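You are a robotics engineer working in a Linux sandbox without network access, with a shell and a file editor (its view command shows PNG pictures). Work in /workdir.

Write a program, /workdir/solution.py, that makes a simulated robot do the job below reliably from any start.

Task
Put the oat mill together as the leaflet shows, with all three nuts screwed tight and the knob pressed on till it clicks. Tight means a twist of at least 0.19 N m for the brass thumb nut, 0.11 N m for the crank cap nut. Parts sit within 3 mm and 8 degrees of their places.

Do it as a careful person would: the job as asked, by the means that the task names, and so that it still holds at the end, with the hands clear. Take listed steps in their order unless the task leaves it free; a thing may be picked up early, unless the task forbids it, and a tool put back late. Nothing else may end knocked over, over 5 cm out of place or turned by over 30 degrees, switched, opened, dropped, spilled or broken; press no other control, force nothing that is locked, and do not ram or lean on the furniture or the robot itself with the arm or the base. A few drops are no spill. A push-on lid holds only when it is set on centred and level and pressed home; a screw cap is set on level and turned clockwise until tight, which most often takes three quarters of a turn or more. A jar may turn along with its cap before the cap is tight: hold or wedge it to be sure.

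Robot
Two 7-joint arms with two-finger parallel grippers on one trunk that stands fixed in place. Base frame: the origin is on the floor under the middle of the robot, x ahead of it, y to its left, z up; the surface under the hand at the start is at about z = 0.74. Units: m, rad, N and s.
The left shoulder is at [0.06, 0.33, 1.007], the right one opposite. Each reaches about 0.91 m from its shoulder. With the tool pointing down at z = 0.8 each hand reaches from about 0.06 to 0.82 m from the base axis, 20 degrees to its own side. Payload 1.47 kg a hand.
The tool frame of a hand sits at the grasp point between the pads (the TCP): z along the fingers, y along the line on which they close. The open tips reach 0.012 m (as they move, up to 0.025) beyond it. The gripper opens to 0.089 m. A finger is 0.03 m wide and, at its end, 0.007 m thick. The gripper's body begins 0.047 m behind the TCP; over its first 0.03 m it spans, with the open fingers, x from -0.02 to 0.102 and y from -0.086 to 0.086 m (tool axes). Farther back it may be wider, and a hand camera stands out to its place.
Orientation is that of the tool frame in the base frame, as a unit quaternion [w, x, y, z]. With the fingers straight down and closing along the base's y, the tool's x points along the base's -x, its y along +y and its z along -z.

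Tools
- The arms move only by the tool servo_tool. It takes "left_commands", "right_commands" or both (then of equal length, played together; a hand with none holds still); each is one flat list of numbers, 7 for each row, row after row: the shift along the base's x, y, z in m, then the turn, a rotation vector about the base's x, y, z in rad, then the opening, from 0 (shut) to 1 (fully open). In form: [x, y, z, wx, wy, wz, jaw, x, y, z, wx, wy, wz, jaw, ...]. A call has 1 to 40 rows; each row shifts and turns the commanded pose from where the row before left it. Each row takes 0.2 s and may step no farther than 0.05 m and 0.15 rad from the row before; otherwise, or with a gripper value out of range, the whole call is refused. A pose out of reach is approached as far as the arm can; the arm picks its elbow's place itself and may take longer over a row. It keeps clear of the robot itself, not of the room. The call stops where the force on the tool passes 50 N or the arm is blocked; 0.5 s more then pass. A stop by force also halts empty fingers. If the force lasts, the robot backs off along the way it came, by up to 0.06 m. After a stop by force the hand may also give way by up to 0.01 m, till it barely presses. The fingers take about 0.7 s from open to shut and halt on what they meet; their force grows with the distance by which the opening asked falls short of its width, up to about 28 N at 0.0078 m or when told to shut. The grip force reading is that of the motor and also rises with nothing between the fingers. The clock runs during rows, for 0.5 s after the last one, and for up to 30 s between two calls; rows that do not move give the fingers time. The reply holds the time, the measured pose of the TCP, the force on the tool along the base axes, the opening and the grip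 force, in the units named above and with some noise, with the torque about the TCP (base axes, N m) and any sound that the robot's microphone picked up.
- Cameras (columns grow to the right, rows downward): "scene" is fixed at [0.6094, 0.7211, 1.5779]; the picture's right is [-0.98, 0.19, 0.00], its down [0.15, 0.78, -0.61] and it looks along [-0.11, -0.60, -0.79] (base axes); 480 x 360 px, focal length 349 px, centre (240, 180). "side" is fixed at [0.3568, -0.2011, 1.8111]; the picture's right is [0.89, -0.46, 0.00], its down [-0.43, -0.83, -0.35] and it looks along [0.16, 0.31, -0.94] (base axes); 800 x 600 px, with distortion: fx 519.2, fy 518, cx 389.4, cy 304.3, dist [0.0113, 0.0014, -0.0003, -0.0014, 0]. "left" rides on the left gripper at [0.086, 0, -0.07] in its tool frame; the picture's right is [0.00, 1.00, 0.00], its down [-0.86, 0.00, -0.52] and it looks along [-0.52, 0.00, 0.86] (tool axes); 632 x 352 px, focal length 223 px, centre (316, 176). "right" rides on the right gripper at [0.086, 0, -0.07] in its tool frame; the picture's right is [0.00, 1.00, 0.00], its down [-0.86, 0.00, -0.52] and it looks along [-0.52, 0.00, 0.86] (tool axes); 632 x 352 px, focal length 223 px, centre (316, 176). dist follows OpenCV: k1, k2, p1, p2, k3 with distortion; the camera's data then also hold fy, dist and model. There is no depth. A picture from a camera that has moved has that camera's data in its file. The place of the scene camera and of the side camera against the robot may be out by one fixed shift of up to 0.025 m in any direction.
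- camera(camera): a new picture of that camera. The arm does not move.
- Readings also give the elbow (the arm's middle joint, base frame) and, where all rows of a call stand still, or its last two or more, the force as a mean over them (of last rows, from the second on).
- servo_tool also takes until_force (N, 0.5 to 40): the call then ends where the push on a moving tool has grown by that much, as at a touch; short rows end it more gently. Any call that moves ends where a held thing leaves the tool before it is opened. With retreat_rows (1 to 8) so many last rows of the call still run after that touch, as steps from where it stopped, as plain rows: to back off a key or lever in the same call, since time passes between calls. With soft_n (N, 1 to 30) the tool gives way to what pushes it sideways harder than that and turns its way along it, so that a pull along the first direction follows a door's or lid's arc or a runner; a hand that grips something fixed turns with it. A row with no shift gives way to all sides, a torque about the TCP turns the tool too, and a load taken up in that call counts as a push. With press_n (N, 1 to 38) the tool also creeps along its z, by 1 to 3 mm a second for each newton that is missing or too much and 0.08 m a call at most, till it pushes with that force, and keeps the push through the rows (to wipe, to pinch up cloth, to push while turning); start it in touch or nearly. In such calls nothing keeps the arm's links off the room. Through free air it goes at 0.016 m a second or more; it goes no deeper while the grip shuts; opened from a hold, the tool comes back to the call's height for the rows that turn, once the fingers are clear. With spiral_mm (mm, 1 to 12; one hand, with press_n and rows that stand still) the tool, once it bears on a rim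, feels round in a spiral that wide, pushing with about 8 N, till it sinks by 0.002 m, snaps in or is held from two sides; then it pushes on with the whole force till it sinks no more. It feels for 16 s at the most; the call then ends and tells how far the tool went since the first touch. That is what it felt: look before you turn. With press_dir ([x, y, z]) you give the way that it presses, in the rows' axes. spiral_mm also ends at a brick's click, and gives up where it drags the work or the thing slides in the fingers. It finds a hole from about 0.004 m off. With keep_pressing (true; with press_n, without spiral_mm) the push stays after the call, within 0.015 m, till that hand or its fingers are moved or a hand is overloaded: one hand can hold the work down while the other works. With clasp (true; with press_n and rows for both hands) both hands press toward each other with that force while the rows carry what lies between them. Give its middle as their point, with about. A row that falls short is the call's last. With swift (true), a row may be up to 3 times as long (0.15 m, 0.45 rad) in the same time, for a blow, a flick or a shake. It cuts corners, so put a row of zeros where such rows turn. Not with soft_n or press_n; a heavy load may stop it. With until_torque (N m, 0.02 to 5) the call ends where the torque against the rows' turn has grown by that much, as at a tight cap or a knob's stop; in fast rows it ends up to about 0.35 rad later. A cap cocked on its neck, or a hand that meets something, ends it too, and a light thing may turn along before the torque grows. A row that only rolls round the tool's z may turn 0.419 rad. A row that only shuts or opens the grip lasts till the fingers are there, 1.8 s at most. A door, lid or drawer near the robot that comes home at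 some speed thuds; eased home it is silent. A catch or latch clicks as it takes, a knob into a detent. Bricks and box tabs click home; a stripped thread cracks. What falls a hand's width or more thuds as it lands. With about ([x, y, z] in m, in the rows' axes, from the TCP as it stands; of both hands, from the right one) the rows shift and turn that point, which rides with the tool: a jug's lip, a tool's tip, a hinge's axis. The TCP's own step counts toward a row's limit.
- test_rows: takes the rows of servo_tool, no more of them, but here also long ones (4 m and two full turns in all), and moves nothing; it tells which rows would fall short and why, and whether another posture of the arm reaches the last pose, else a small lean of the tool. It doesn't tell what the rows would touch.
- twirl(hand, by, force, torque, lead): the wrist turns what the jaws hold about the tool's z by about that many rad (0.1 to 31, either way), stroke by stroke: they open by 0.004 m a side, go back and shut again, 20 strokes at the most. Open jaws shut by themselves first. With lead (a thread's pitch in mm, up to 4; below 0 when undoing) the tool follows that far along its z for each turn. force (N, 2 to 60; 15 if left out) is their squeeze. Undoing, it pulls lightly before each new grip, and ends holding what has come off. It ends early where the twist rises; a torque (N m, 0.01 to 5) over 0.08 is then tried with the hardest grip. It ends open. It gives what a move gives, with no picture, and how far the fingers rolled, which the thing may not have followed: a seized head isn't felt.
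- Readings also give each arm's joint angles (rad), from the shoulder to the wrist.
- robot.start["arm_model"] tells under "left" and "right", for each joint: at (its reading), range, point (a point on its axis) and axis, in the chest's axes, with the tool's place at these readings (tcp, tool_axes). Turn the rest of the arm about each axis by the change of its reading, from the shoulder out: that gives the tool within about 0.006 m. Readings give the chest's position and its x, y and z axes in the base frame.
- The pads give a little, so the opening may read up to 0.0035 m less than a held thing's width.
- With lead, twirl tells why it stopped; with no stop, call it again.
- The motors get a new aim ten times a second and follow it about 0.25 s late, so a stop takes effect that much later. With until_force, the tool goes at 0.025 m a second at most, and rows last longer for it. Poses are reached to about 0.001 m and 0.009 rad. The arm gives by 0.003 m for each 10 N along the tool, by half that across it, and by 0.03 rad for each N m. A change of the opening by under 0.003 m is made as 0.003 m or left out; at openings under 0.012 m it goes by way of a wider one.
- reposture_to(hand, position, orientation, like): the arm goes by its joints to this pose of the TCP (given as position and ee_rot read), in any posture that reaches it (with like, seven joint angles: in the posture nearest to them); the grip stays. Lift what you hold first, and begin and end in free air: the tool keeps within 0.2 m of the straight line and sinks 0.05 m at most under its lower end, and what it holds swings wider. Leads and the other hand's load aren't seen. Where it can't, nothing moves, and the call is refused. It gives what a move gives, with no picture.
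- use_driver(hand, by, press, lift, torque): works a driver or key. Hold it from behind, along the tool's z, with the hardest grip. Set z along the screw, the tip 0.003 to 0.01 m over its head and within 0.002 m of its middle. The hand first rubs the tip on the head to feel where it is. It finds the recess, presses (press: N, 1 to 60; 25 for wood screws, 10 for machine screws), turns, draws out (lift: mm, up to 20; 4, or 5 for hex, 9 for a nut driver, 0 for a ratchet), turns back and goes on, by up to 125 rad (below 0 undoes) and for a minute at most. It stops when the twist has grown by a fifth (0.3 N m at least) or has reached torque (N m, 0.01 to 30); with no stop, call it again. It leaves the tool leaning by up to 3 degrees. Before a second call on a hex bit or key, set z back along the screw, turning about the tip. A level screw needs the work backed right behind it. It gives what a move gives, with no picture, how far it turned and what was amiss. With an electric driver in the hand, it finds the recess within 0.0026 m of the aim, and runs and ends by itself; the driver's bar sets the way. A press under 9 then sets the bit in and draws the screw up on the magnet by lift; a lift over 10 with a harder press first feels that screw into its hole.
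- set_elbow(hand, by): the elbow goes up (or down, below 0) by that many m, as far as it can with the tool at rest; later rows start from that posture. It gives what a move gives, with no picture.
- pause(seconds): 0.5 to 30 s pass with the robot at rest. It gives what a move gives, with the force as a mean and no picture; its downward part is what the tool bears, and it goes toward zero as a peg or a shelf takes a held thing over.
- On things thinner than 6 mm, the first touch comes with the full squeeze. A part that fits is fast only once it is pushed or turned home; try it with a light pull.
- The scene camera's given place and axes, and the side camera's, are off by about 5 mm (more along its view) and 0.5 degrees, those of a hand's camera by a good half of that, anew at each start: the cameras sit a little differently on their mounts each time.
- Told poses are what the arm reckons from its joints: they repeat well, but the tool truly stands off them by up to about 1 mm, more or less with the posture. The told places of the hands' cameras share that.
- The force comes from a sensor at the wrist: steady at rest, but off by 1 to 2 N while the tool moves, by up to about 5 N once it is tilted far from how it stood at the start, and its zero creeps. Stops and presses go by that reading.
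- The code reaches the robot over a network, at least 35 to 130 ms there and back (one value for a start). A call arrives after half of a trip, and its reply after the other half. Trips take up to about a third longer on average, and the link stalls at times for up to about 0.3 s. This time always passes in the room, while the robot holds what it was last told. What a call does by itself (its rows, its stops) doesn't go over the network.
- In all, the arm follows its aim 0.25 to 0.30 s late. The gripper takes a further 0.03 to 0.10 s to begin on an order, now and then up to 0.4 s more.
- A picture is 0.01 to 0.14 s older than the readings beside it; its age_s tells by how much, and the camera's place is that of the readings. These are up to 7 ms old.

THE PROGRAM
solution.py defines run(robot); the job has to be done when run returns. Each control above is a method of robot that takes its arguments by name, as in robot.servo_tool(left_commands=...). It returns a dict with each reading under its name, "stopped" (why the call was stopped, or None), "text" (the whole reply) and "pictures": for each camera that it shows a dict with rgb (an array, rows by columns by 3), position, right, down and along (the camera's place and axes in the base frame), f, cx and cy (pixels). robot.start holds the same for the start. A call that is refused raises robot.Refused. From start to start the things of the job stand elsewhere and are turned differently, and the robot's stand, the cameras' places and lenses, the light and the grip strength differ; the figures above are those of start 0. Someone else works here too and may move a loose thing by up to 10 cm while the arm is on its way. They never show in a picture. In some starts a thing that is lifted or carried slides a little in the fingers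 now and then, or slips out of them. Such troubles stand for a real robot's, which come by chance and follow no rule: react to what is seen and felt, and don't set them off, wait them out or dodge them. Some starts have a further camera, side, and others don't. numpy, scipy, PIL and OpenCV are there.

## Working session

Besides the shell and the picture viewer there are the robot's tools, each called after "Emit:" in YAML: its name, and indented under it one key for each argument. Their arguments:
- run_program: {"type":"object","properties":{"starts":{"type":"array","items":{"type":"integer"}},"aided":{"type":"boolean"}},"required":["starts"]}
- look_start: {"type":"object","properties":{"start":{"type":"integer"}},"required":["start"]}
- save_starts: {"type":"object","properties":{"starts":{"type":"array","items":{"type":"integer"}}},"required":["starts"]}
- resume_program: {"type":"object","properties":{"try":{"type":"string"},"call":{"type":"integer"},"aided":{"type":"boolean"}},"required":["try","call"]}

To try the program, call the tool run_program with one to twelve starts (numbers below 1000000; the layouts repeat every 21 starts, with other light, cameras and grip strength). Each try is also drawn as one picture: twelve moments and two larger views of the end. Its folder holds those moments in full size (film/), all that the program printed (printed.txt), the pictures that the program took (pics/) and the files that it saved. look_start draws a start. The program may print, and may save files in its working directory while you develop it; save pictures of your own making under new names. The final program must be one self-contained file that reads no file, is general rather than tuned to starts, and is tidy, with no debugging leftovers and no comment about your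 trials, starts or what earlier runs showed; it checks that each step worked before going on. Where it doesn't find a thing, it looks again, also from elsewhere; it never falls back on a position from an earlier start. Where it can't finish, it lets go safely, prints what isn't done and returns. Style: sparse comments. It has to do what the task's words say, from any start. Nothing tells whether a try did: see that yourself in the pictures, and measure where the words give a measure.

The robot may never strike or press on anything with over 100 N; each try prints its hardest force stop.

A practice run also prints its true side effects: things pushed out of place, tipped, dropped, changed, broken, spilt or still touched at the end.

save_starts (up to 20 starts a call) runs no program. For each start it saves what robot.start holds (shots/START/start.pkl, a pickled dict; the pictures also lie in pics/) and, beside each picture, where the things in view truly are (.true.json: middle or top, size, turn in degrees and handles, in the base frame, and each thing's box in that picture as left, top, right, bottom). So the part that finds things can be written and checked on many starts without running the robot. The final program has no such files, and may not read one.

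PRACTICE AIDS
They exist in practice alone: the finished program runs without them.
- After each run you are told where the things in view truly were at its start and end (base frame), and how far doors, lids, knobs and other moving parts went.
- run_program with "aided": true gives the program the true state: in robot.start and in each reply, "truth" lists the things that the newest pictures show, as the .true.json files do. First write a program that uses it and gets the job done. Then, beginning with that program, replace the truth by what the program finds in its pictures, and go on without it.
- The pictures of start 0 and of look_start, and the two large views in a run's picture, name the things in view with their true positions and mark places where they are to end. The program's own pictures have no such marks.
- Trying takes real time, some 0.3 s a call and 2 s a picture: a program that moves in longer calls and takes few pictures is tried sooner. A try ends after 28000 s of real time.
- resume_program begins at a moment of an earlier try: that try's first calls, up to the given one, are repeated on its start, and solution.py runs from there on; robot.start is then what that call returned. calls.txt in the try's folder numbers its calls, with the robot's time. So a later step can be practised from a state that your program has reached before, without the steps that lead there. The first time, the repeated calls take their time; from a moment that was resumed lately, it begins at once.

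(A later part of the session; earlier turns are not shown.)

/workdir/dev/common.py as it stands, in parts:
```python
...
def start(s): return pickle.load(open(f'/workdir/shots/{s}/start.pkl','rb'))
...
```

```bash
cd /workdir; grep -h "PRINT\|FOUND\|SEARCH\|PLAN spacer" runs/040_start152/log.txt </dev/null | cut -c1-160 | head -20; grep -n "def promise" -A22 src/60_find.py </dev/null; python dev/q6.py </dev/null
```

```text
SEARCH v0:26 None  knob 0.93[ 826 -111  753] knob 0.90[ 826 -111  753] knob 0.90[ 826 -111  753]
FOUND knob 1.03 [819.5 -126.5 752.4 yaw 66.9 lean 84.7@64]
SEARCH v26:32 [ 0.83 -0.11  0.74] ['spacer post', 'knob'] spac 0.43[ 437 -158  753]
SEARCH v32:38 [ 0.44 -0.16  0.74] ['spacer post']
PLAN spacer post [566.8 265.3 749.1 yaw 90.0 lean 0.0@156] cost 1.4 right pitch 30 w 18+16  cpu 100
PLAN spacer post [761.9 345.0 749.1 yaw 90.0 lean 0.0@174] cost 1.4 left pitch 30 w 18+16  cpu 104
PLAN spacer post [732.7 299.2 749.1 yaw -180.0 lean 0.0@-178] cost 0.4 left pitch 0 w 18+16  cpu 128
SEARCH v126:152 None ['spacer post']
PLAN spacer post [728.3 489.3 740.1 yaw 180.0 lean 0.0@147] cost 0.6 left pitch 15 w 18+16  cpu 138
FOUND knob 1.03 [819.5 -126.5 752.5 yaw 67.0 lean 85.0@64]
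SEARCH v247:253 [ 0.83 -0.11  0.74] ['knob']
PRINT Trying again: the fingers missed the knob.
PRINT Trying again: the knob slipped out of the fingers.
SEARCH v265:271 [ 0.76 -0.1   0.74] ['knob'] knob 0.40[659 143 768]
SEARCH v271:277 [0.66 0.14 0.74] ['knob'] knob 0.43[ 533 -212  766]
SEARCH v277:283 [ 0.53 -0.21  0.74] ['knob'] knob 1.04[ 688 -442  753] knob 1.04[ 688 -442  753] knob 0.95[ 688 -442  753]
FOUND knob 1.19 [706.0 -443.9 752.4 yaw -175.4 lean 85.4@179]
SEARCH v283:288 [ 0.69 -0.44  0.74] ['knob']
PRINT The mill is assembled.
207:    def promise(self, shape):
208-        """How much each spot looks like the shape: by its colour, or by standing out alone on bare ground."""
209-        unexplained, side = self.unexplained(3 * MM), 2 * shape.radius + 0.05
210-        crowd = ndimage.uniform_filter(self.layers[0][0] * unexplained, int(side / CELL))
211-        crowd -= np.pi * shape.box[1, 1] * shape.radius / side ** 2
212-        alone = np.clip(0.4 - crowd, 0, 0.3) * self.unexplained(12 * MM)
213-        promise = np.max([filled * trust * np.maximum(likeness(shape, tints), filled * alone) for filled, tints, trust in self.layers], axis=0)
214-        promise = cv2.GaussianBlur(promise * unexplained, (0, 0), 0.6 * shape.box[1, 1] / CELL)
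215-        if shape.long or shape is AXLE:
216-            offsets = lattice([-shape.radius] * 2, [shape.radius] * 2, CELL)
217-            bars = [np.float32((abs(offsets @ way) < CELL) & (norm(offsets) < shape.radius)) for way in heading(circle(20) / 2)]
218-            promise = np.max([cv2.filter2D(promise, -1, bar / bar.sum()) for bar in bars], axis=0)
219-        return promise
220-
221-    def leads(self, shape):
222-        """Kinds of attitude and spots at which to try the shape, the likeliest first."""
223-        promise = self.promise(shape)
224-        leads = [(0, 0, self.bench.fixtures[0].pose[None, :3, 3])] if shape is AXLE else []
225-        for rank in range(1, 15):
226-            peak = self.focus if rank == 1 and self.focus is not None else self.spots.reshape(-1, 3)[promise.argmax()]
227-            distance = norm((self.spots - peak)[..., :2])
228-            distance -= distance.min()
229-            promise[distance < 12 * MM + 0.5 * shape.radius] = 0
unused ['run']
self attrs unknown set()
longest 140
```

```bash
cd /workdir; grep -n "PRINT\|FOUND\|SEARCH\|PLAN\|STEP\|GONE" runs/040_start153/log.txt </dev/null | cut -c1-170 | sed -n 1,75p; ls runs/040_start153/film | head -20
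```

```text
59:SEARCH v0:26 None  knob 1.05[574  62 762] knob 1.05[574  62 762] knob 1.05[574  62 762]
84:  GONE ring burr take_stock [28] 0.03 0.2 fit0
86:FOUND knob 1.22 [570.1 46.1 761.4 yaw 73.0 lean 84.4@76]
87:SEARCH v26:32 [0.57 0.06 0.74] ['flour sieve', 'spacer post', 'ring burr', 'thumb nut', 'knob'] spac 0.78[626 134 752] spac 0.77[626 134 752] spac 0.52[625 131 758]
100:FOUND flour sieve 1.26 [363.1 403.3 749.1 yaw 76.9 lean 21.4@90]
101:SEARCH v32:38 [0.36 0.41 0.74] ['flour sieve', 'spacer post', 'ring burr', 'thumb nut'] spac 0.46[519 206 757]
113:FOUND thumb nut 1.03 [557.0 -326.6 752.9 yaw -90.6 lean 89.9@-88]
114:SEARCH v38:44 [ 0.56 -0.33  0.74] ['spacer post', 'ring burr', 'thumb nut']
140:FOUND spacer post 0.71 [598.6 134.9 748.3 yaw -19.7 lean 80.6@-0]
141:SEARCH v44:50 [0.63 0.13 0.74] ['spacer post', 'ring burr'] ring 0.43[725 347 766] ring 0.42[842 -32 764] ring 0.41[741 355 752]
160:  GONE knob take_stock [52] -0.02 0.0 fit1
162:FOUND ring burr 1.15 [741.2 355.3 740.9 yaw -178.1 lean 0.8@-121]
163:SEARCH v50:56 [0.74 0.35 0.74] ['ring burr', 'knob']
164:STEP 0 flour cup call 179
165:PLAN flour cup [307.2 206.0 749.2 yaw 180.0 lean 0.0@5] cost 1.0 left pitch 0 w 54+16  cpu 216
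204:STEP 1 flour sieve call 210
205:PLAN flour sieve [363.1 403.3 749.1 yaw 76.9 lean 21.4@90] cost 3.2 left pitch 0 w 54+16  cpu 220
245:STEP 2 spacer post call 243
246:PLAN spacer post [514.1 228.2 749.2 yaw -150.0 lean 0.0@163] cost 1.4 right pitch 30 w 18+16  cpu 228
292:STEP 3 spacer post call 279
293:PLAN spacer post [397.5 311.2 749.2 yaw -180.0 lean 0.0@6] cost 1.4 left pitch 30 w 18+16  cpu 235
331:STEP 4 burr deck call 309
332:PLAN burr deck [376.1 40.9 749.2 yaw 90.1 lean 0.0@-43] cost 3.9 right pitch 0 w 56+16  cpu 237
391:STEP 5 axle call 355
392:PLAN axle [533.5 -124.2 749.3 yaw -144.9 lean 0.2@-155] cost 0.4 left pitch 0 w 8+16  cpu 241
532:STEP 6 cone burr call 453
533:PLAN cone burr [347.3 -268.9 749.2 yaw 175.7 lean 0.0@-118] cost 2.2 right pitch 25 w 18+16  cpu 244
573:STEP 7 ring burr call 482
574:PLAN ring burr [741.1 355.2 740.2 yaw -178.1 lean 0.0@-153] cost 6.4 left pitch 60 w 43+16  cpu 248
624:STEP 8 hopper call 519
625:PLAN hopper [450.1 178.6 749.2 yaw 180.0 lean 0.0@84] cost 1.5 left pitch 25 w 57+16  cpu 253
632:  GONE hopper pick [132] 0.01 0.5 fit48
654:FOUND hopper 1.18 [494.5 217.9 750.2 yaw -180.0 lean 0.1@-82]
655:SEARCH v133:139 [0.45 0.18 0.74] ['hopper', 'knob'] knob 1.09[574  62 762] knob 1.09[574  62 762] knob 1.09[574  62 762]
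680:FOUND knob 1.15 [570.2 46.4 761.1 yaw 73.0 lean 84.4@76]
681:SEARCH v139:145 [0.57 0.06 0.74] ['knob']
682:PRINT Trying again: the hopper has been moved.
683:STEP 8 hopper call 574
684:PLAN hopper [494.5 217.9 749.2 yaw -180.0 lean 0.0@95] cost 1.5 left pitch 25 w 57+16  cpu 271
730:STEP 9 spacer post call 607
731:PLAN spacer post [533.8 301.2 749.2 yaw 150.1 lean 0.0@-2] cost 0.4 left pitch 0 w 18+16  cpu 276
777:STEP 10 spacer post call 643
778:PLAN spacer post [598.6 134.9 748.3 yaw -19.7 lean 80.6@-0] cost 4.3 left pitch 90 w 18+16  cpu 281
827:STEP 11 bridge call 684
828:PLAN bridge [271.8 19.1 747.9 yaw 100.0 lean 15.6@180] cost 2.7 left pitch 5 w 24+7  cpu 285
933:STEP 12 thumb nut call 765
934:PLAN thumb nut [359.5 -121.8 749.2 yaw 128.4 lean 0.0@98] cost 1.7 right pitch 0 w 26+16  cpu 292
984:STEP 13 thumb nut call 804
985:PLAN thumb nut [557.0 -326.6 752.9 yaw -90.6 lean 89.9@-88] cost 4.0 right pitch 80 w 26+16  cpu 296
1041:STEP 14 crank call 852
1042:PLAN crank [277.0 -131.9 751.2 yaw -65.3 lean 14.9@-63] cost 1.4 right pitch 5 w 18+16  cpu 301
1082:STEP 15 cap nut call 883
1083:PLAN cap nut [442.5 -263.7 749.2 yaw 128.8 lean 0.0@-97] cost 3.0 right pitch 0 w 24+16  cpu 307
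1153:STEP 16 knob call 945
1165:PLAN knob [570.2 46.4 761.1 yaw 73.0 lean 84.4@76] cost 3.3 left pitch 35 w 26+16  cpu 344
1223:PRINT The mill is assembled.
00_0s.png
01_35s.png
02_85s.png
03_160s.png
04_304s.png
05_448s.png
06_688s.png
07_943s.png
08_1161s.png
09_1447s.png
10_1861s.png
11_2100s.png
```

```bash
cd /workdir; cp -r src /tmp/src_41; cat > solution.py <<'E'
def run(robot):
    r = robot.camera(camera="side" if "side" in robot.start.get("pictures", {}) else "scene")
    for t in r.get("truth", []):
        if "cup" in str(t) or "sieve" in str(t):
            print(t)
E
sed -n '450,456p;480,484p;517,522p' runs/040_start153/calls.txt | cut -c1-120
```

```text
450 773.6 s servo_tool
451 775.0 s servo_tool
452 776.6 s servo_tool
453 776.7 s camera
454 780.1 s servo_tool
455 781.2 s servo_tool
456 784.6 s reposture_to
480 824.5 s servo_tool
481 826.1 s servo_tool
482 826.2 s camera
483 830.0 s servo_tool
484 831.2 s servo_tool
517 884.9 s servo_tool
518 886.5 s servo_tool
519 886.6 s camera
520 889.6 s servo_tool
521 891.2 s servo_tool
522 892.2 s servo_tool
```

Emit:
resume_program:
  try: "040_start153"
  call: 482
  aided: true

```text
start 153: the program ran to its end; ended at 826 s after 1 calls; force stops 0; side effects: none; picture: runs/041_start153/film.png
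truly, at the start (base frame, m): flour cup middle [0.306, 0.205, 0.767], turned 119.0 degrees; flour sieve middle [0.362, 0.405, 0.757], turned -31.0 degrees; spacer post middle [0.513, 0.228, 0.777], turned -57.0 degrees; spacer post middle [0.397, 0.31, 0.777], turned 180.0 degrees; spacer post middle [0.532, 0.3, 0.777], turned -90.0 degrees; spacer post middle [0.625, 0.133, 0.752], turned 69.0 degrees; burr deck middle [0.375, 0.04, 0.759], turned -90.0 degrees; mill axle middle [0.532, -0.125, 0.806], turned -90.0 degrees; cone burr middle [0.347, -0.27, 0.763], turned -61.0 degrees; ring burr middle [0.74, 0.354, 0.751], turned -178.0 degrees; mill hopper middle [0.449, 0.178, 0.77], turned -5.0 degrees; mill bridge middle [0.269, 0.018, 0.753], turned -80.0 degrees; mill crank middle [0.294, -0.17, 0.761], turned -65.0 degrees; brass thumb nut middle [0.557, -0.334, 0.753], turned 1.0 degrees; brass thumb nut middle [0.359, -0.123, 0.757], turned 63.0 degrees; crank cap nut middle [0.442, -0.265, 0.758], turned -90.0 degrees
truly, at the end (base frame, m): flour cup middle [0.484, 0.036, 0.791], turned -73.0 degrees; flour sieve middle [0.481, 0.041, 0.814], turned 89.0 degrees; spacer post middle [0.483, 0.106, 0.797], turned -47.0 degrees; spacer post middle [0.482, -0.026, 0.797], turned 132.0 degrees; spacer post middle [0.532, 0.3, 0.777], turned -90.0 degrees; spacer post middle [0.625, 0.133, 0.752], turned 69.0 degrees; burr deck middle [0.483, 0.04, 0.835], turned 90.0 degrees; mill axle middle [0.483, 0.041, 0.882], turned 90.0 degrees; cone burr middle [0.482, 0.041, 0.854], turned 150.0 degrees; ring burr middle [0.74, 0.354, 0.751], turned -178.0 degrees; mill hopper middle [0.449, 0.178, 0.77], turned -5.0 degrees; mill bridge middle [0.269,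 0.018, 0.753], turned -80.0 degrees; mill crank middle [0.294, -0.17, 0.761], turned -65.0 degrees; brass thumb nut middle [0.557, -0.334, 0.753], turned 1.0 degrees; brass thumb nut middle [0.359, -0.123, 0.757], turned 63.0 degrees; crank cap nut middle [0.442, -0.265, 0.758], turned -90.0 degrees
{'name': 'flour cup', 'centre': [0.484, 0.036, 0.791], 'size': [0.054, 0.054, 0.037], 'yaw': -73.0, 'tilt': 7, 'foot_top_z': [0.768, 0.813]}
{'name': 'flour sieve', 'centre': [0.481, 0.041, 0.814], 'size': [0.054, 0.054, 0.018], 'yaw': 89.0, 'tilt': 4, 'foot_top_z': [0.803, 0.826]}
```

Emit:
resume_program:
  try: "040_start153"
  call: 355
  aided: true

```text
start 153: the program ran to its end; ended at 646 s after 1 calls; force stops 0; side effects: none; picture: runs/042_start153/film.png
truly, at the start (base frame, m): flour cup middle [0.306, 0.205, 0.767], turned 119.0 degrees; flour sieve middle [0.362, 0.405, 0.757], turned -31.0 degrees; spacer post middle [0.513, 0.228, 0.777], turned -57.0 degrees; spacer post middle [0.397, 0.31, 0.777], turned 180.0 degrees; spacer post middle [0.532, 0.3, 0.777], turned -90.0 degrees; spacer post middle [0.625, 0.133, 0.752], turned 69.0 degrees; burr deck middle [0.375, 0.04, 0.759], turned -90.0 degrees; mill axle middle [0.532, -0.125, 0.806], turned -90.0 degrees; cone burr middle [0.347, -0.27, 0.763], turned -61.0 degrees; ring burr middle [0.74, 0.354, 0.751], turned -178.0 degrees; mill hopper middle [0.449, 0.178, 0.77], turned -5.0 degrees; mill bridge middle [0.269, 0.018, 0.753], turned -80.0 degrees; mill crank middle [0.294, -0.17, 0.761], turned -65.0 degrees; brass thumb nut middle [0.557, -0.334, 0.753], turned 1.0 degrees; brass thumb nut middle [0.359, -0.123, 0.757], turned 63.0 degrees; crank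 cap nut middle [0.442, -0.265, 0.758], turned -90.0 degrees
truly, at the end (base frame, m): flour cup middle [0.484, 0.036, 0.791], turned -73.0 degrees; flour sieve middle [0.481, 0.041, 0.814], turned 90.0 degrees; spacer post middle [0.483, 0.106, 0.797], turned -47.0 degrees; spacer post middle [0.482, -0.026, 0.797], turned 133.0 degrees; spacer post middle [0.532, 0.3, 0.777], turned -90.0 degrees; spacer post middle [0.625, 0.133, 0.752], turned 69.0 degrees; burr deck middle [0.482, 0.04, 0.835], turned 90.0 degrees; mill axle middle [0.532, -0.125, 0.806], turned -90.0 degrees; cone burr middle [0.347, -0.27, 0.763], turned -61.0 degrees; ring burr middle [0.74, 0.354, 0.751], turned -178.0 degrees; mill hopper middle [0.449, 0.178, 0.77], turned -5.0 degrees; mill bridge middle [0.269, 0.018, 0.753], turned -80.0 degrees; mill crank middle [0.294, -0.17, 0.761], turned -65.0 degrees; brass thumb nut middle [0.557, -0.334, 0.753], turned 1.0 degrees; brass thumb nut middle [0.359, -0.123, 0.757], turned 63.0 degrees; crank cap nut middle [0.442, -0.265, 0.758], turned -90.0 degrees
{'name': 'flour cup', 'centre': [0.484, 0.036, 0.791], 'size': [0.054, 0.054, 0.037], 'yaw': -73.0, 'tilt': 7, 'foot_top_z': [0.768, 0.813]}
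{'name': 'flour sieve', 'centre': [0.481, 0.041, 0.814], 'size': [0.054, 0.054, 0.018], 'yaw': 90.0, 'tilt': 3, 'foot_top_z': [0.803, 0.826]}
```

```bash
cd /workdir; sed -n '331,440p' runs/040_start153/log.txt | cut -c1-190
```

```text
STEP 4 burr deck call 309
PLAN burr deck [376.1 40.9 749.2 yaw 90.1 lean 0.0@-43] cost 3.9 right pitch 0 w 56+16  cpu 237
  #310 582s r servo 3 [0. 0. 0.]  -> [ 360.  -289.8 1087.3] F [-0.4  0.2  0.6] w72.0  
  #311 583s l servo 4 [  0.   0. 100.]  -> [496.  -21.1 956.3] F [-0.3 -0.6 -0.8] w27.2  
  #312 587s l repos  -> [ 359.9  370.  1086.4] F [ 0.  -0.9 -0.2] w27.2  
  #313 590s r repos  -> [376.2  13.  956.6] F [ 0.  -0.3  0.2] w72.0  
  #314 592s r servo 6 [   0.    0. -125.]  -> [376.1  12.8 831.5] F [-0.5  0.   0.4] w72.0  
  here bridge pick [91] 1.09 0.6 
  here burr deck pick [91] 1.13 0.7 
  fit23 pick burr deck v[91] [376.1 41.3 749.2 yaw 89.9 lean 0.0@-98] moved [-0.   0.4  0. ] [ 0.  -0.  -0.2] ag 0.51
  #316 593s r servo 1 [ -0.1   0.4 -20. ]  -> [375.9  12.8 811.6] F [-0.4 -0.1  0.4] w72.0  
  #317 596s r servo 11 [  0.   0. -40.] {'until_force': 6} -> [376.1  13.5 771.6] F [-0.4  0.   0.4] w72.0 M [ 0.   -0.06  0.  ]  
  fit24 pick burr deck v[91, 92] [376.0 41.3 749.4 yaw 89.9 lean 0.1@-111] moved [-0.1 -0.1  0.1] [ 0. -0. -0.] ag 0.42
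  #319 598s r servo 3 [0. 0. 0.]  -> [376.1  13.4 771.9] F [-0.5  0.1  0.6] w56.0  
  fit25 fit_load burr deck v[93] [-27.9 0.0 22.0 yaw -180.0 lean 179.6@-2] moved [ 0.1  0.  -0.6] [-0.  -0.3  0. ] ag 0.48
  #321 600s r servo 7 [ 0.  0. 30.]  -> [375.6  13.  801.9] F [ 0.3  0.5 -0.7] w56.0  
  load [-27.9 0.0 22.0 yaw -180.0 lean 179.6@-1] v94 ag 0.70/0.77
  #323 603s r servo 7 [  0.   0. 175.]  -> [376.3  13.3 977.2] F [-0.4  0.1 -0.4] w56.0  
  #324 603s r servo 1 [0.  0.  7.6]  -> [375.7  13.  984.5] F [-0.1  0.6 -0.9] w56.0  
  #325 608s r repos  -> [434.4  68.6 984.4] F [-0.1  0.3 -1. ] w56.0  
  #326 609s r servo 2 [  0.   0. -25.]  -> [434.3  69.  959.2] F [-0.2  0.3 -0.9] w56.0  
  #328 611s r servo 5 [100.    0.3  -0. ]  -> [534.2  69.6 958.9] F [-0.5  0.  -0.6] w56.0  
  load [-27.8 0.0 22.0 yaw -180.0 lean 179.7@1] v96 ag 0.69/0.77
  fit26 fit base v[95, 96] [483.1 40.0 748.1 yaw -90.2 lean 0.0@-152] moved [-0.9 -1.6 -1.2] [ 0.  -0.  -0.2] ag 0.51
  #330 612s r servo 3 [-50.8  -1.8  -8. ]  -> [483.3  67.8 951.4] F [ 0.   0.6 -0.3] w56.0  
  #331 614s r servo 3 [0. 0. 0.]  -> [483.5  67.9 951.3] F [-0.1  0.5 -0.5] w56.0  
  sunk burr deck 180.2 for 180 off [0. 0.]
  load [-27.8 -0.0 22.0 yaw -179.9 lean 179.7@3] v97 ag 0.69/0.77
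  fit27 locate thread at 0 v[95, 96, 97] [482.6 39.5 749.0 yaw -90.3 lean 0.0@-145] moved [-0.6 -0.6 -0.2] [ 0.  -0.  -0.1] ag 0.00
  #333 615s r servo 2 [-0.7 -0.5  0.1]  -> [482.8  66.8 951.4] F [ 0.  -0.1 -0.4] w56.0  
  #334 620s r servo 20 [  0.    0.  -26.6] {'until_force': 4.8} -> [482.6  67.  925.2] F [-0.1  0.5  2.2] w56.0 M [-0.24 -0.06  0.  ]  
  load [-27.7 0.0 21.8 yaw -180.0 lean 179.3@1] v98 ag 0.65/0.77
  PROBING z155.5 [-0.  -0.3  0.1] push [] next [ 0.   0.6 -0. ]
  #336 621s r servo 2 [0.  0.5 3.6] {'until_force': 10} -> [482.8  67.5 928.1] F [ 0.7 -1.1 -0.6] w56.0 M [-0.01  0.02 -0.03]  
  #337 623s r servo 6 [ 0.   0.  -3.4] {'until_force': 4.8} -> [483.1  67.4 927.2] F [-1.3 -2.1  3. ] w56.0 M [ 0.08 -0.01  0.03]  
  load [-27.7 0.0 21.7 yaw -180.0 lean 179.2@1] v99 ag 0.67/0.77
  PROBING z156.2 [0.4 0.6 0.1] push [] next [-0.3 -1.1 -0. ]
  #339 624s r servo 3 [-0.8 -1.8  4.1] {'until_force': 10} -> [482.4  65.9 929. ] F [ 1.7  1.  -0.3] w56.0 M [-0.05 -0.05  0.16]  
  #340 626s r servo 6 [ 0.   0.  -4.3] {'until_force': 4.8} -> [482.4  66.4 927. ] F [0.2 0.1 3.3] w56.0 M [-0.12  0.   -0.08]  
  load [-27.8 0.0 21.7 yaw -180.0 lean 179.2@1] v100 ag 0.69/0.77
  PROBING z155.9 [-0.3 -0.5  0.1] push [] next [ 0.8 -0.6 -0. ]
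  #342 627s r servo 2 [ 1.1 -0.   4.1] {'until_force': 10} -> [482.6  65.8 928.4] F [-0.5  0.3 -1. ] w56.0 M [-0.01 -0.08 -0.01]  
  #343 629s r servo 6 [ 0.   0.  -3.7] {'until_force': 4.8} -> [482.8  66.1 926. ] F [-0.5  0.3  1.7] w56.0 M [-0.24 -0.08 -0.01]  
  load [-27.7 0.0 21.6 yaw 180.0 lean 179.1@1] v101 ag 0.67/0.77
  PROBING z155.5 [ 0.2 -0.9  0.1] push [] next [ 0.5 -0.6 -0.5]
  #345 630s r servo 2 [0.6 0.2 3.3] {'until_force': 10} -> [483.2  65.7 928.9] F [-0.9 -0.3 -0.6] w56.0 M [0.03 0.02 0.03]  
  #346 632s r servo 6 [ 0.   0.  -4.1] {'until_force': 4.8} -> [483.5  66.5 926.9] F [-1.2 -0.9  3.1] w56.0 M [0.08 0.05 0.04]  
  load [-27.7 0.0 21.6 yaw 180.0 lean 179.0@1] v102 ag 0.67/0.77
  PROBING z156.0 [ 0.8 -0.2 -0.4] push [] next [ 0.5 -0.6  0.8]
  #348 634s r servo 3 [-0.7 -0.3  4.6] {'until_force': 10} -> [482.6  65.8 928.7] F [-0.2  0.  -0.9] w56.0 M [ 0.03 -0.06 -0.02]  
  #349 636s r servo 6 [ 0.   0.  -4.1] {'until_force': 4.8} -> [482.9  66.3 925.2] F [-0.1  0.4 -0.6] w56.0 M [-0.02 -0.05 -0.01]  
  sunk burr deck 154.1 for 153.5 off [ 0.4 -0.5]
  #350 640s r servo 18 [  0.    0.  -70.1] {'until_force': 6.5} -> [483.   66.2 854.4] F [-0.2  0.2 -0.7] w56.0 M [-0.01 -0.03 -0.01]  
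  sunk burr deck 83.3 for 84.0 off [ 0.1 -0.1]
  #351 642s r servo 12 [  0.    0.  -13.3] {'until_force': 4.8} -> [483.4  66.  846.5] F [-0.3 -0.1  0.5] w56.0 M [ 0.06 -0.04 -0.01] {'stopped': "stopped in row 9 (right hand): touch; the c
  load [-27.8 0.0 21.6 yaw 180.0 lean 179.0@0] v103 ag 0.53/0.77
  sunk burr deck 75.2 for 70.0 off [ 0.4 -0.2]
  #353 644s r servo 3 [0. 0. 0.]  -> [483.4  66.  846.6] F [-0.1  0.2  0.2] w65.6  
  #354 646s r servo 5 [ 0.  0. 30.]  -> [482.6  65.4 876.3] F [-0.1 -0.2  0.7] w65.6  
  here burr deck confirm [104] 1.16 0.9 
STEP 5 axle call 355
PLAN axle [533.5 -124.2 749.3 yaw -144.9 lean 0.2@-155] cost 0.4 left pitch 0 w 8+16  cpu 241
  #356 648s l servo 3 [0. 0. 0.]  -> [ 360.   369.9 1086.4] F [-0.5 -0.6 -0.4] w24.4  
  #357 648s r servo 1 [ 0.  0. 25.]  -> [482.6  66.1 901.4] F [-0.3  0.5  0.3] w65.6  
  #358 651s r repos  -> [ 359.9 -289.6 1087.1] F [-0.1 -0.2  0.3] w65.6  
  #359 653s l repos  -> [ 532.5 -125.5  900.8] F [-0.7 -0.4 -0.9] w24.4  
  here axle pick [105] 1.07 1.1 
  fit28 pick axle v[105] [534.7 -122.1 749.3 yaw -146.7 lean 0.2@-152] moved [1.3 2.1 0. ] [ 0.   0.  -1.8] ag 0.46
  #361 654s l servo 1 [  1.4   2.1 -20. ]  -> [ 534.6 -122.7  881.7] F [-0.4 -0.4 -0.3] w24.4  
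  #362 657s l servo 12 [  0.1   0.1 -40. ] {'until_force': 6} -> [ 534.8 -122.   841.5] F [-0.5 -0.7 -0.4] w24.0 M [ 0.1  -0.08  0.03]  
  fit29 pick axle v[105, 106] [534.6 -122.4 749.3 yaw -148.7 lean 0.2@-138] moved [-0.  -0.3 -0. ] [ 0.   0.1 -2. ] ag 0.43
  #364 659s l servo 3 [0. 0. 0.]  -> [ 534.6 -122.   841.6] F [-1.  -0.4 -0.2] w8.0  
  fit30 fit_load axle v[107] [0.7 0.1 92.3 yaw 30.0 lean 179.9@167] moved [0.  0.1 0. ] [ 0.  0. -0.] ag 0.38
  #366 661s l servo 7 [ 0.  0. 30.]  -> [ 534.3 -122.4  871.7] F [-0.3 -0.4 -1.1] w8.0  
  load [0.7 0.0 92.3 yaw 30.0 lean 179.9@145] v108 ag 0.42/0.65
  #368 665s l servo 14 [-50.7  48.3 275. ]  -> [ 483.4  -74.1 1145.4] F [-0.4 -0.6 -0.9] w8.0  
  #369 669s l repos  -> [439.3  64.1 974.5] F [-0.5 -0.6 -0.9] w8.0  
  #370 670s l servo 2 [  0.   0. -25.]  -> [438.1  63.7 949.5] F [-0.5 -0.3 -0.8] w8.0  
  #372 672s l servo 5 [ 86.8 -49.7   0.1]  -> [525.3  14.7 949.1] F [-0.6 -0.5 -0.7] w8.0  
  load [0.8 -0.0 92.3 yaw 30.0 lean 179.9@137] v110 ag 0.43/0.65
  fit31 fit base v[109, 110] [483.5 41.1 747.5 yaw -90.2 lean 0.0@128] moved [ 0.4  1.  -1.8] [-0. -0. -0.] ag 0.51
  #374 673s l servo 1 [ 0.  0. 17.]  -> [525.2  13.8 967.1] F [-0.5 -0.5 -0.5] w8.0  
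  #375 674s l servo 3 [-43.1  25.8 -25. ]  -> [482.6  40.3 941.1] F [-0.6 -0.6 -0.8] w8.0  
  #376 676s l servo 3 [0. 0. 0.]  -> [482.7  40.3 941. ] F [-0.6 -0.6 -0.8] w8.0  
  sunk axle 99.4 for 100 off [0. 0.]
  load [0.9 -0.0 92.3 yaw 30.0 lean 179.9@135] v111 ag 0.41/0.65
  fit32 locate burr deck v[109, 110, 111] [483.4 41.2 825.2 yaw -89.6 lean 0.0@-143] moved [0.5 0.7 0. ] [ 0.  -0.   0.2] ag 0.57
  fit33 locate burr deck v[109, 110, 111] [483.5 41.2 825.2 yaw -89.6 lean 0.0@-145] moved [-0.1  0.2  0. ] [ 0.  -0.   0.2] ag 0.57
  #378 677s l servo 2 [ 0.5  0.7 -0.6]  -> [482.6  40.3 940.7] F [-0.6 -0.6 -0.7] w8.0  
  #379 680s l servo 16 [  0.    0.  -20.1] {'until_force': 4.8} -> [483.3  40.8 928.5] F [-0.6 -0.1  0.3] w8.0 M [ 0.1  -0.07  0.02] {'stopped': "stopped in row 11 (left hand): touch; the co
  load [0.9 -0.0 92.3 yaw 30.0 lean 179.9@130] v112 ag 0.49/0.65
  PROBING z87.2 [0.1 0.3 0.1] push [] next [-0.3 -0.6 -0. ]
  #381 681s l servo 2 [-0.6 -0.7  2. ] {'until_force': 10} -> [483.   40.1 930.8] F [-0.5 -0.5 -0.9] w8.0 M [ 0.08 -0.07  0.02]  
  #382 683s l servo 7 [ 0.   0.  -5.3] {'until_force': 4.8} -> [483.   40.1 928.6] F [-0.8 -0.2  0. ] w8.0 M [ 0.08 -0.06  0.01] {'stopped': "stopped in row 5 (left hand): touch; the command
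  PROBING z87.3 [-0.2 -0.4  0.1] push [] next [ 0.8 -0.3 -0. ]
  #383 684s l servo 2 [0.8 0.3 2. ] {'until_force': 10} -> [484.   39.8 931. ] F [-0.5 -0.4 -0.8] w8.0 M [ 0.05 -0.08  0.02]  
  #384 685s l servo 7 [ 0.   0.  -5.5] {'until_force': 4.8} -> [483.8  40.1 928.6] F [-0.6 -0.6 -0.5] w8.0 M [ 0.12 -0.09  0.01] {'stopped': "stopped in row 4 (left hand): touch; the command
  PROBING z87.3 [ 0.6 -0.4  0.1] push [] next [-0.8  0.3 -0. ]
  #385 686s l servo 2 [-1.7  0.8  2. ] {'until_force': 10} -> [482.5  41.3 930.6] F [-0.5 -0.2 -0.8] w8.0 M [ 0.03 -0.06  0.02]  
  #386 688s l servo 7 [ 0.   0.  -5.1] {'until_force': 4.8} -> [482.1  41.2 928.6] F [-0.5 -0.1 -0.3] w8.0 M [ 0.06 -0.06  0.01] {'stopped': "stopped in row 5 (left hand): touch; the command
  PROBING z87.3 [-0.3  0.3  0.1] push [] next [ 0.8  0.6 -0. ]
  #387 689s l servo 2 [1.7 0.  2. ] {'until_force': 10} -> [484.   40.7 930.4] F [-0.6 -0.3 -0.9] w8.0 M [ 0.05 -0.09  0.02]  
  #388 691s l servo 7 [ 0.   0.  -4.9] {'until_force': 4.8} -> [484.   40.6 928.5] F [-0.6 -0.3 -0.1] w8.0 M [ 0.09 -0.08  0.01] {'stopped': "stopped in row 5 (left hand): touch; the command
  PROBING z87.2 [ 0.9 -0.1  0.1] push [] next [ 0.3  1.1 -0. ]
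  #389 692s l servo 2 [-0.8  1.1  2. ] {'until_force': 10} -> [483.5  41.6 930.6] F [-0.6 -0.5 -0.9] w8.0 M [ 0.08 -0.08  0.02]  
  #390 693s l servo 7 [ 0.   0.  -5.1] {'until_force': 4.8} -> [483.7  41.3 928.7] F [-0.5 -0.4 -0.4] w8.0 M [ 0.11 -0.07  0.01] {'stopped': "stopped in row 5 (left hand): touch; the command
  PROBING z87.4 [0.5 0.8 0.1] push [] next [-1.1 -0.3 -0. ]
  #391 694s l servo 2 [-1.8 -0.9  2. ] {'until_force': 10} -> [482.   40.5 930.8] F [-0.6 -0.5 -0.9] w8.0 M [ 0.07 -0.08  0.02]  
  #392 696s l servo 7 [ 0.   0.  -5.3] {'until_force': 4.8} -> [482.1  40.4 928.5] F [-0.6 -0.2  0.2] w8.0 M [ 0.1  -0.09  0.02] {'stopped': "stopped in row 5 (left hand): touch; the command
  PROBING z87.2 [-1.  -0.3  0.1] push [] next [-0.5  1.1 -0. ]
```

Emit:
resume_program:
  try: "040_start153"
  call: 309
  aided: true

```text
start 153: the program ran to its end; ended at 579 s after 1 calls; force stops 0; side effects: none; picture: runs/043_start153/film.png
truly, at the start (base frame, m): flour cup middle [0.306, 0.205, 0.767], turned 119.0 degrees; flour sieve middle [0.362, 0.405, 0.757], turned -31.0 degrees; spacer post middle [0.513, 0.228, 0.777], turned -57.0 degrees; spacer post middle [0.397, 0.31, 0.777], turned 180.0 degrees; spacer post middle [0.532, 0.3, 0.777], turned -90.0 degrees; spacer post middle [0.625, 0.133, 0.752], turned 69.0 degrees; burr deck middle [0.375, 0.04, 0.759], turned -90.0 degrees; mill axle middle [0.532, -0.125, 0.806], turned -90.0 degrees; cone burr middle [0.347, -0.27, 0.763], turned -61.0 degrees; ring burr middle [0.74, 0.354, 0.751], turned -178.0 degrees; mill hopper middle [0.449, 0.178, 0.77], turned -5.0 degrees; mill bridge middle [0.269, 0.018, 0.753], turned -80.0 degrees; mill crank middle [0.294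, -0.17, 0.761], turned -65.0 degrees; brass thumb nut middle [0.557, -0.334, 0.753], turned 1.0 degrees; brass thumb nut middle [0.359, -0.123, 0.757], turned 63.0 degrees; crank cap nut middle [0.442, -0.265, 0.758], turned -90.0 degrees
truly, at the end (base frame, m): flour cup middle [0.483, 0.041, 0.787], turned -90.0 degrees; flour sieve middle [0.484, 0.042, 0.809], turned 97.0 degrees; spacer post middle [0.483, 0.106, 0.797], turned -47.0 degrees; spacer post middle [0.482, -0.026, 0.797], turned 133.0 degrees; spacer post middle [0.532, 0.3, 0.777], turned -90.0 degrees; spacer post middle [0.625, 0.133, 0.752], turned 69.0 degrees; burr deck middle [0.375, 0.04, 0.759], turned -90.0 degrees; mill axle middle [0.532, -0.125, 0.806], turned -90.0 degrees; cone burr middle [0.347, -0.27, 0.763], turned -61.0 degrees; ring burr middle [0.74, 0.354, 0.751], turned -178.0 degrees; mill hopper middle [0.449, 0.178, 0.77], turned -5.0 degrees; mill bridge middle [0.269, 0.018, 0.753], turned -80.0 degrees; mill crank middle [0.294, -0.17, 0.761], turned -65.0 degrees; brass thumb nut middle [0.557, -0.334, 0.753], turned 1.0 degrees; brass thumb nut middle [0.359, -0.123, 0.757], turned 63.0 degrees; crank cap nut middle [0.442, -0.265, 0.758], turned -90.0 degrees
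{'name': 'flour cup', 'centre': [0.483, 0.041, 0.787], 'size': [0.054, 0.054, 0.037], 'yaw': -90.0, 'tilt': 0, 'foot_top_z': [0.769, 0.806]}
{'name': 'flour sieve', 'centre': [0.484, 0.042, 0.809], 'size': [0.054, 0.054, 0.018], 'yaw': 97.0, 'tilt': 0, 'foot_top_z': [0.8, 0.818]}
```

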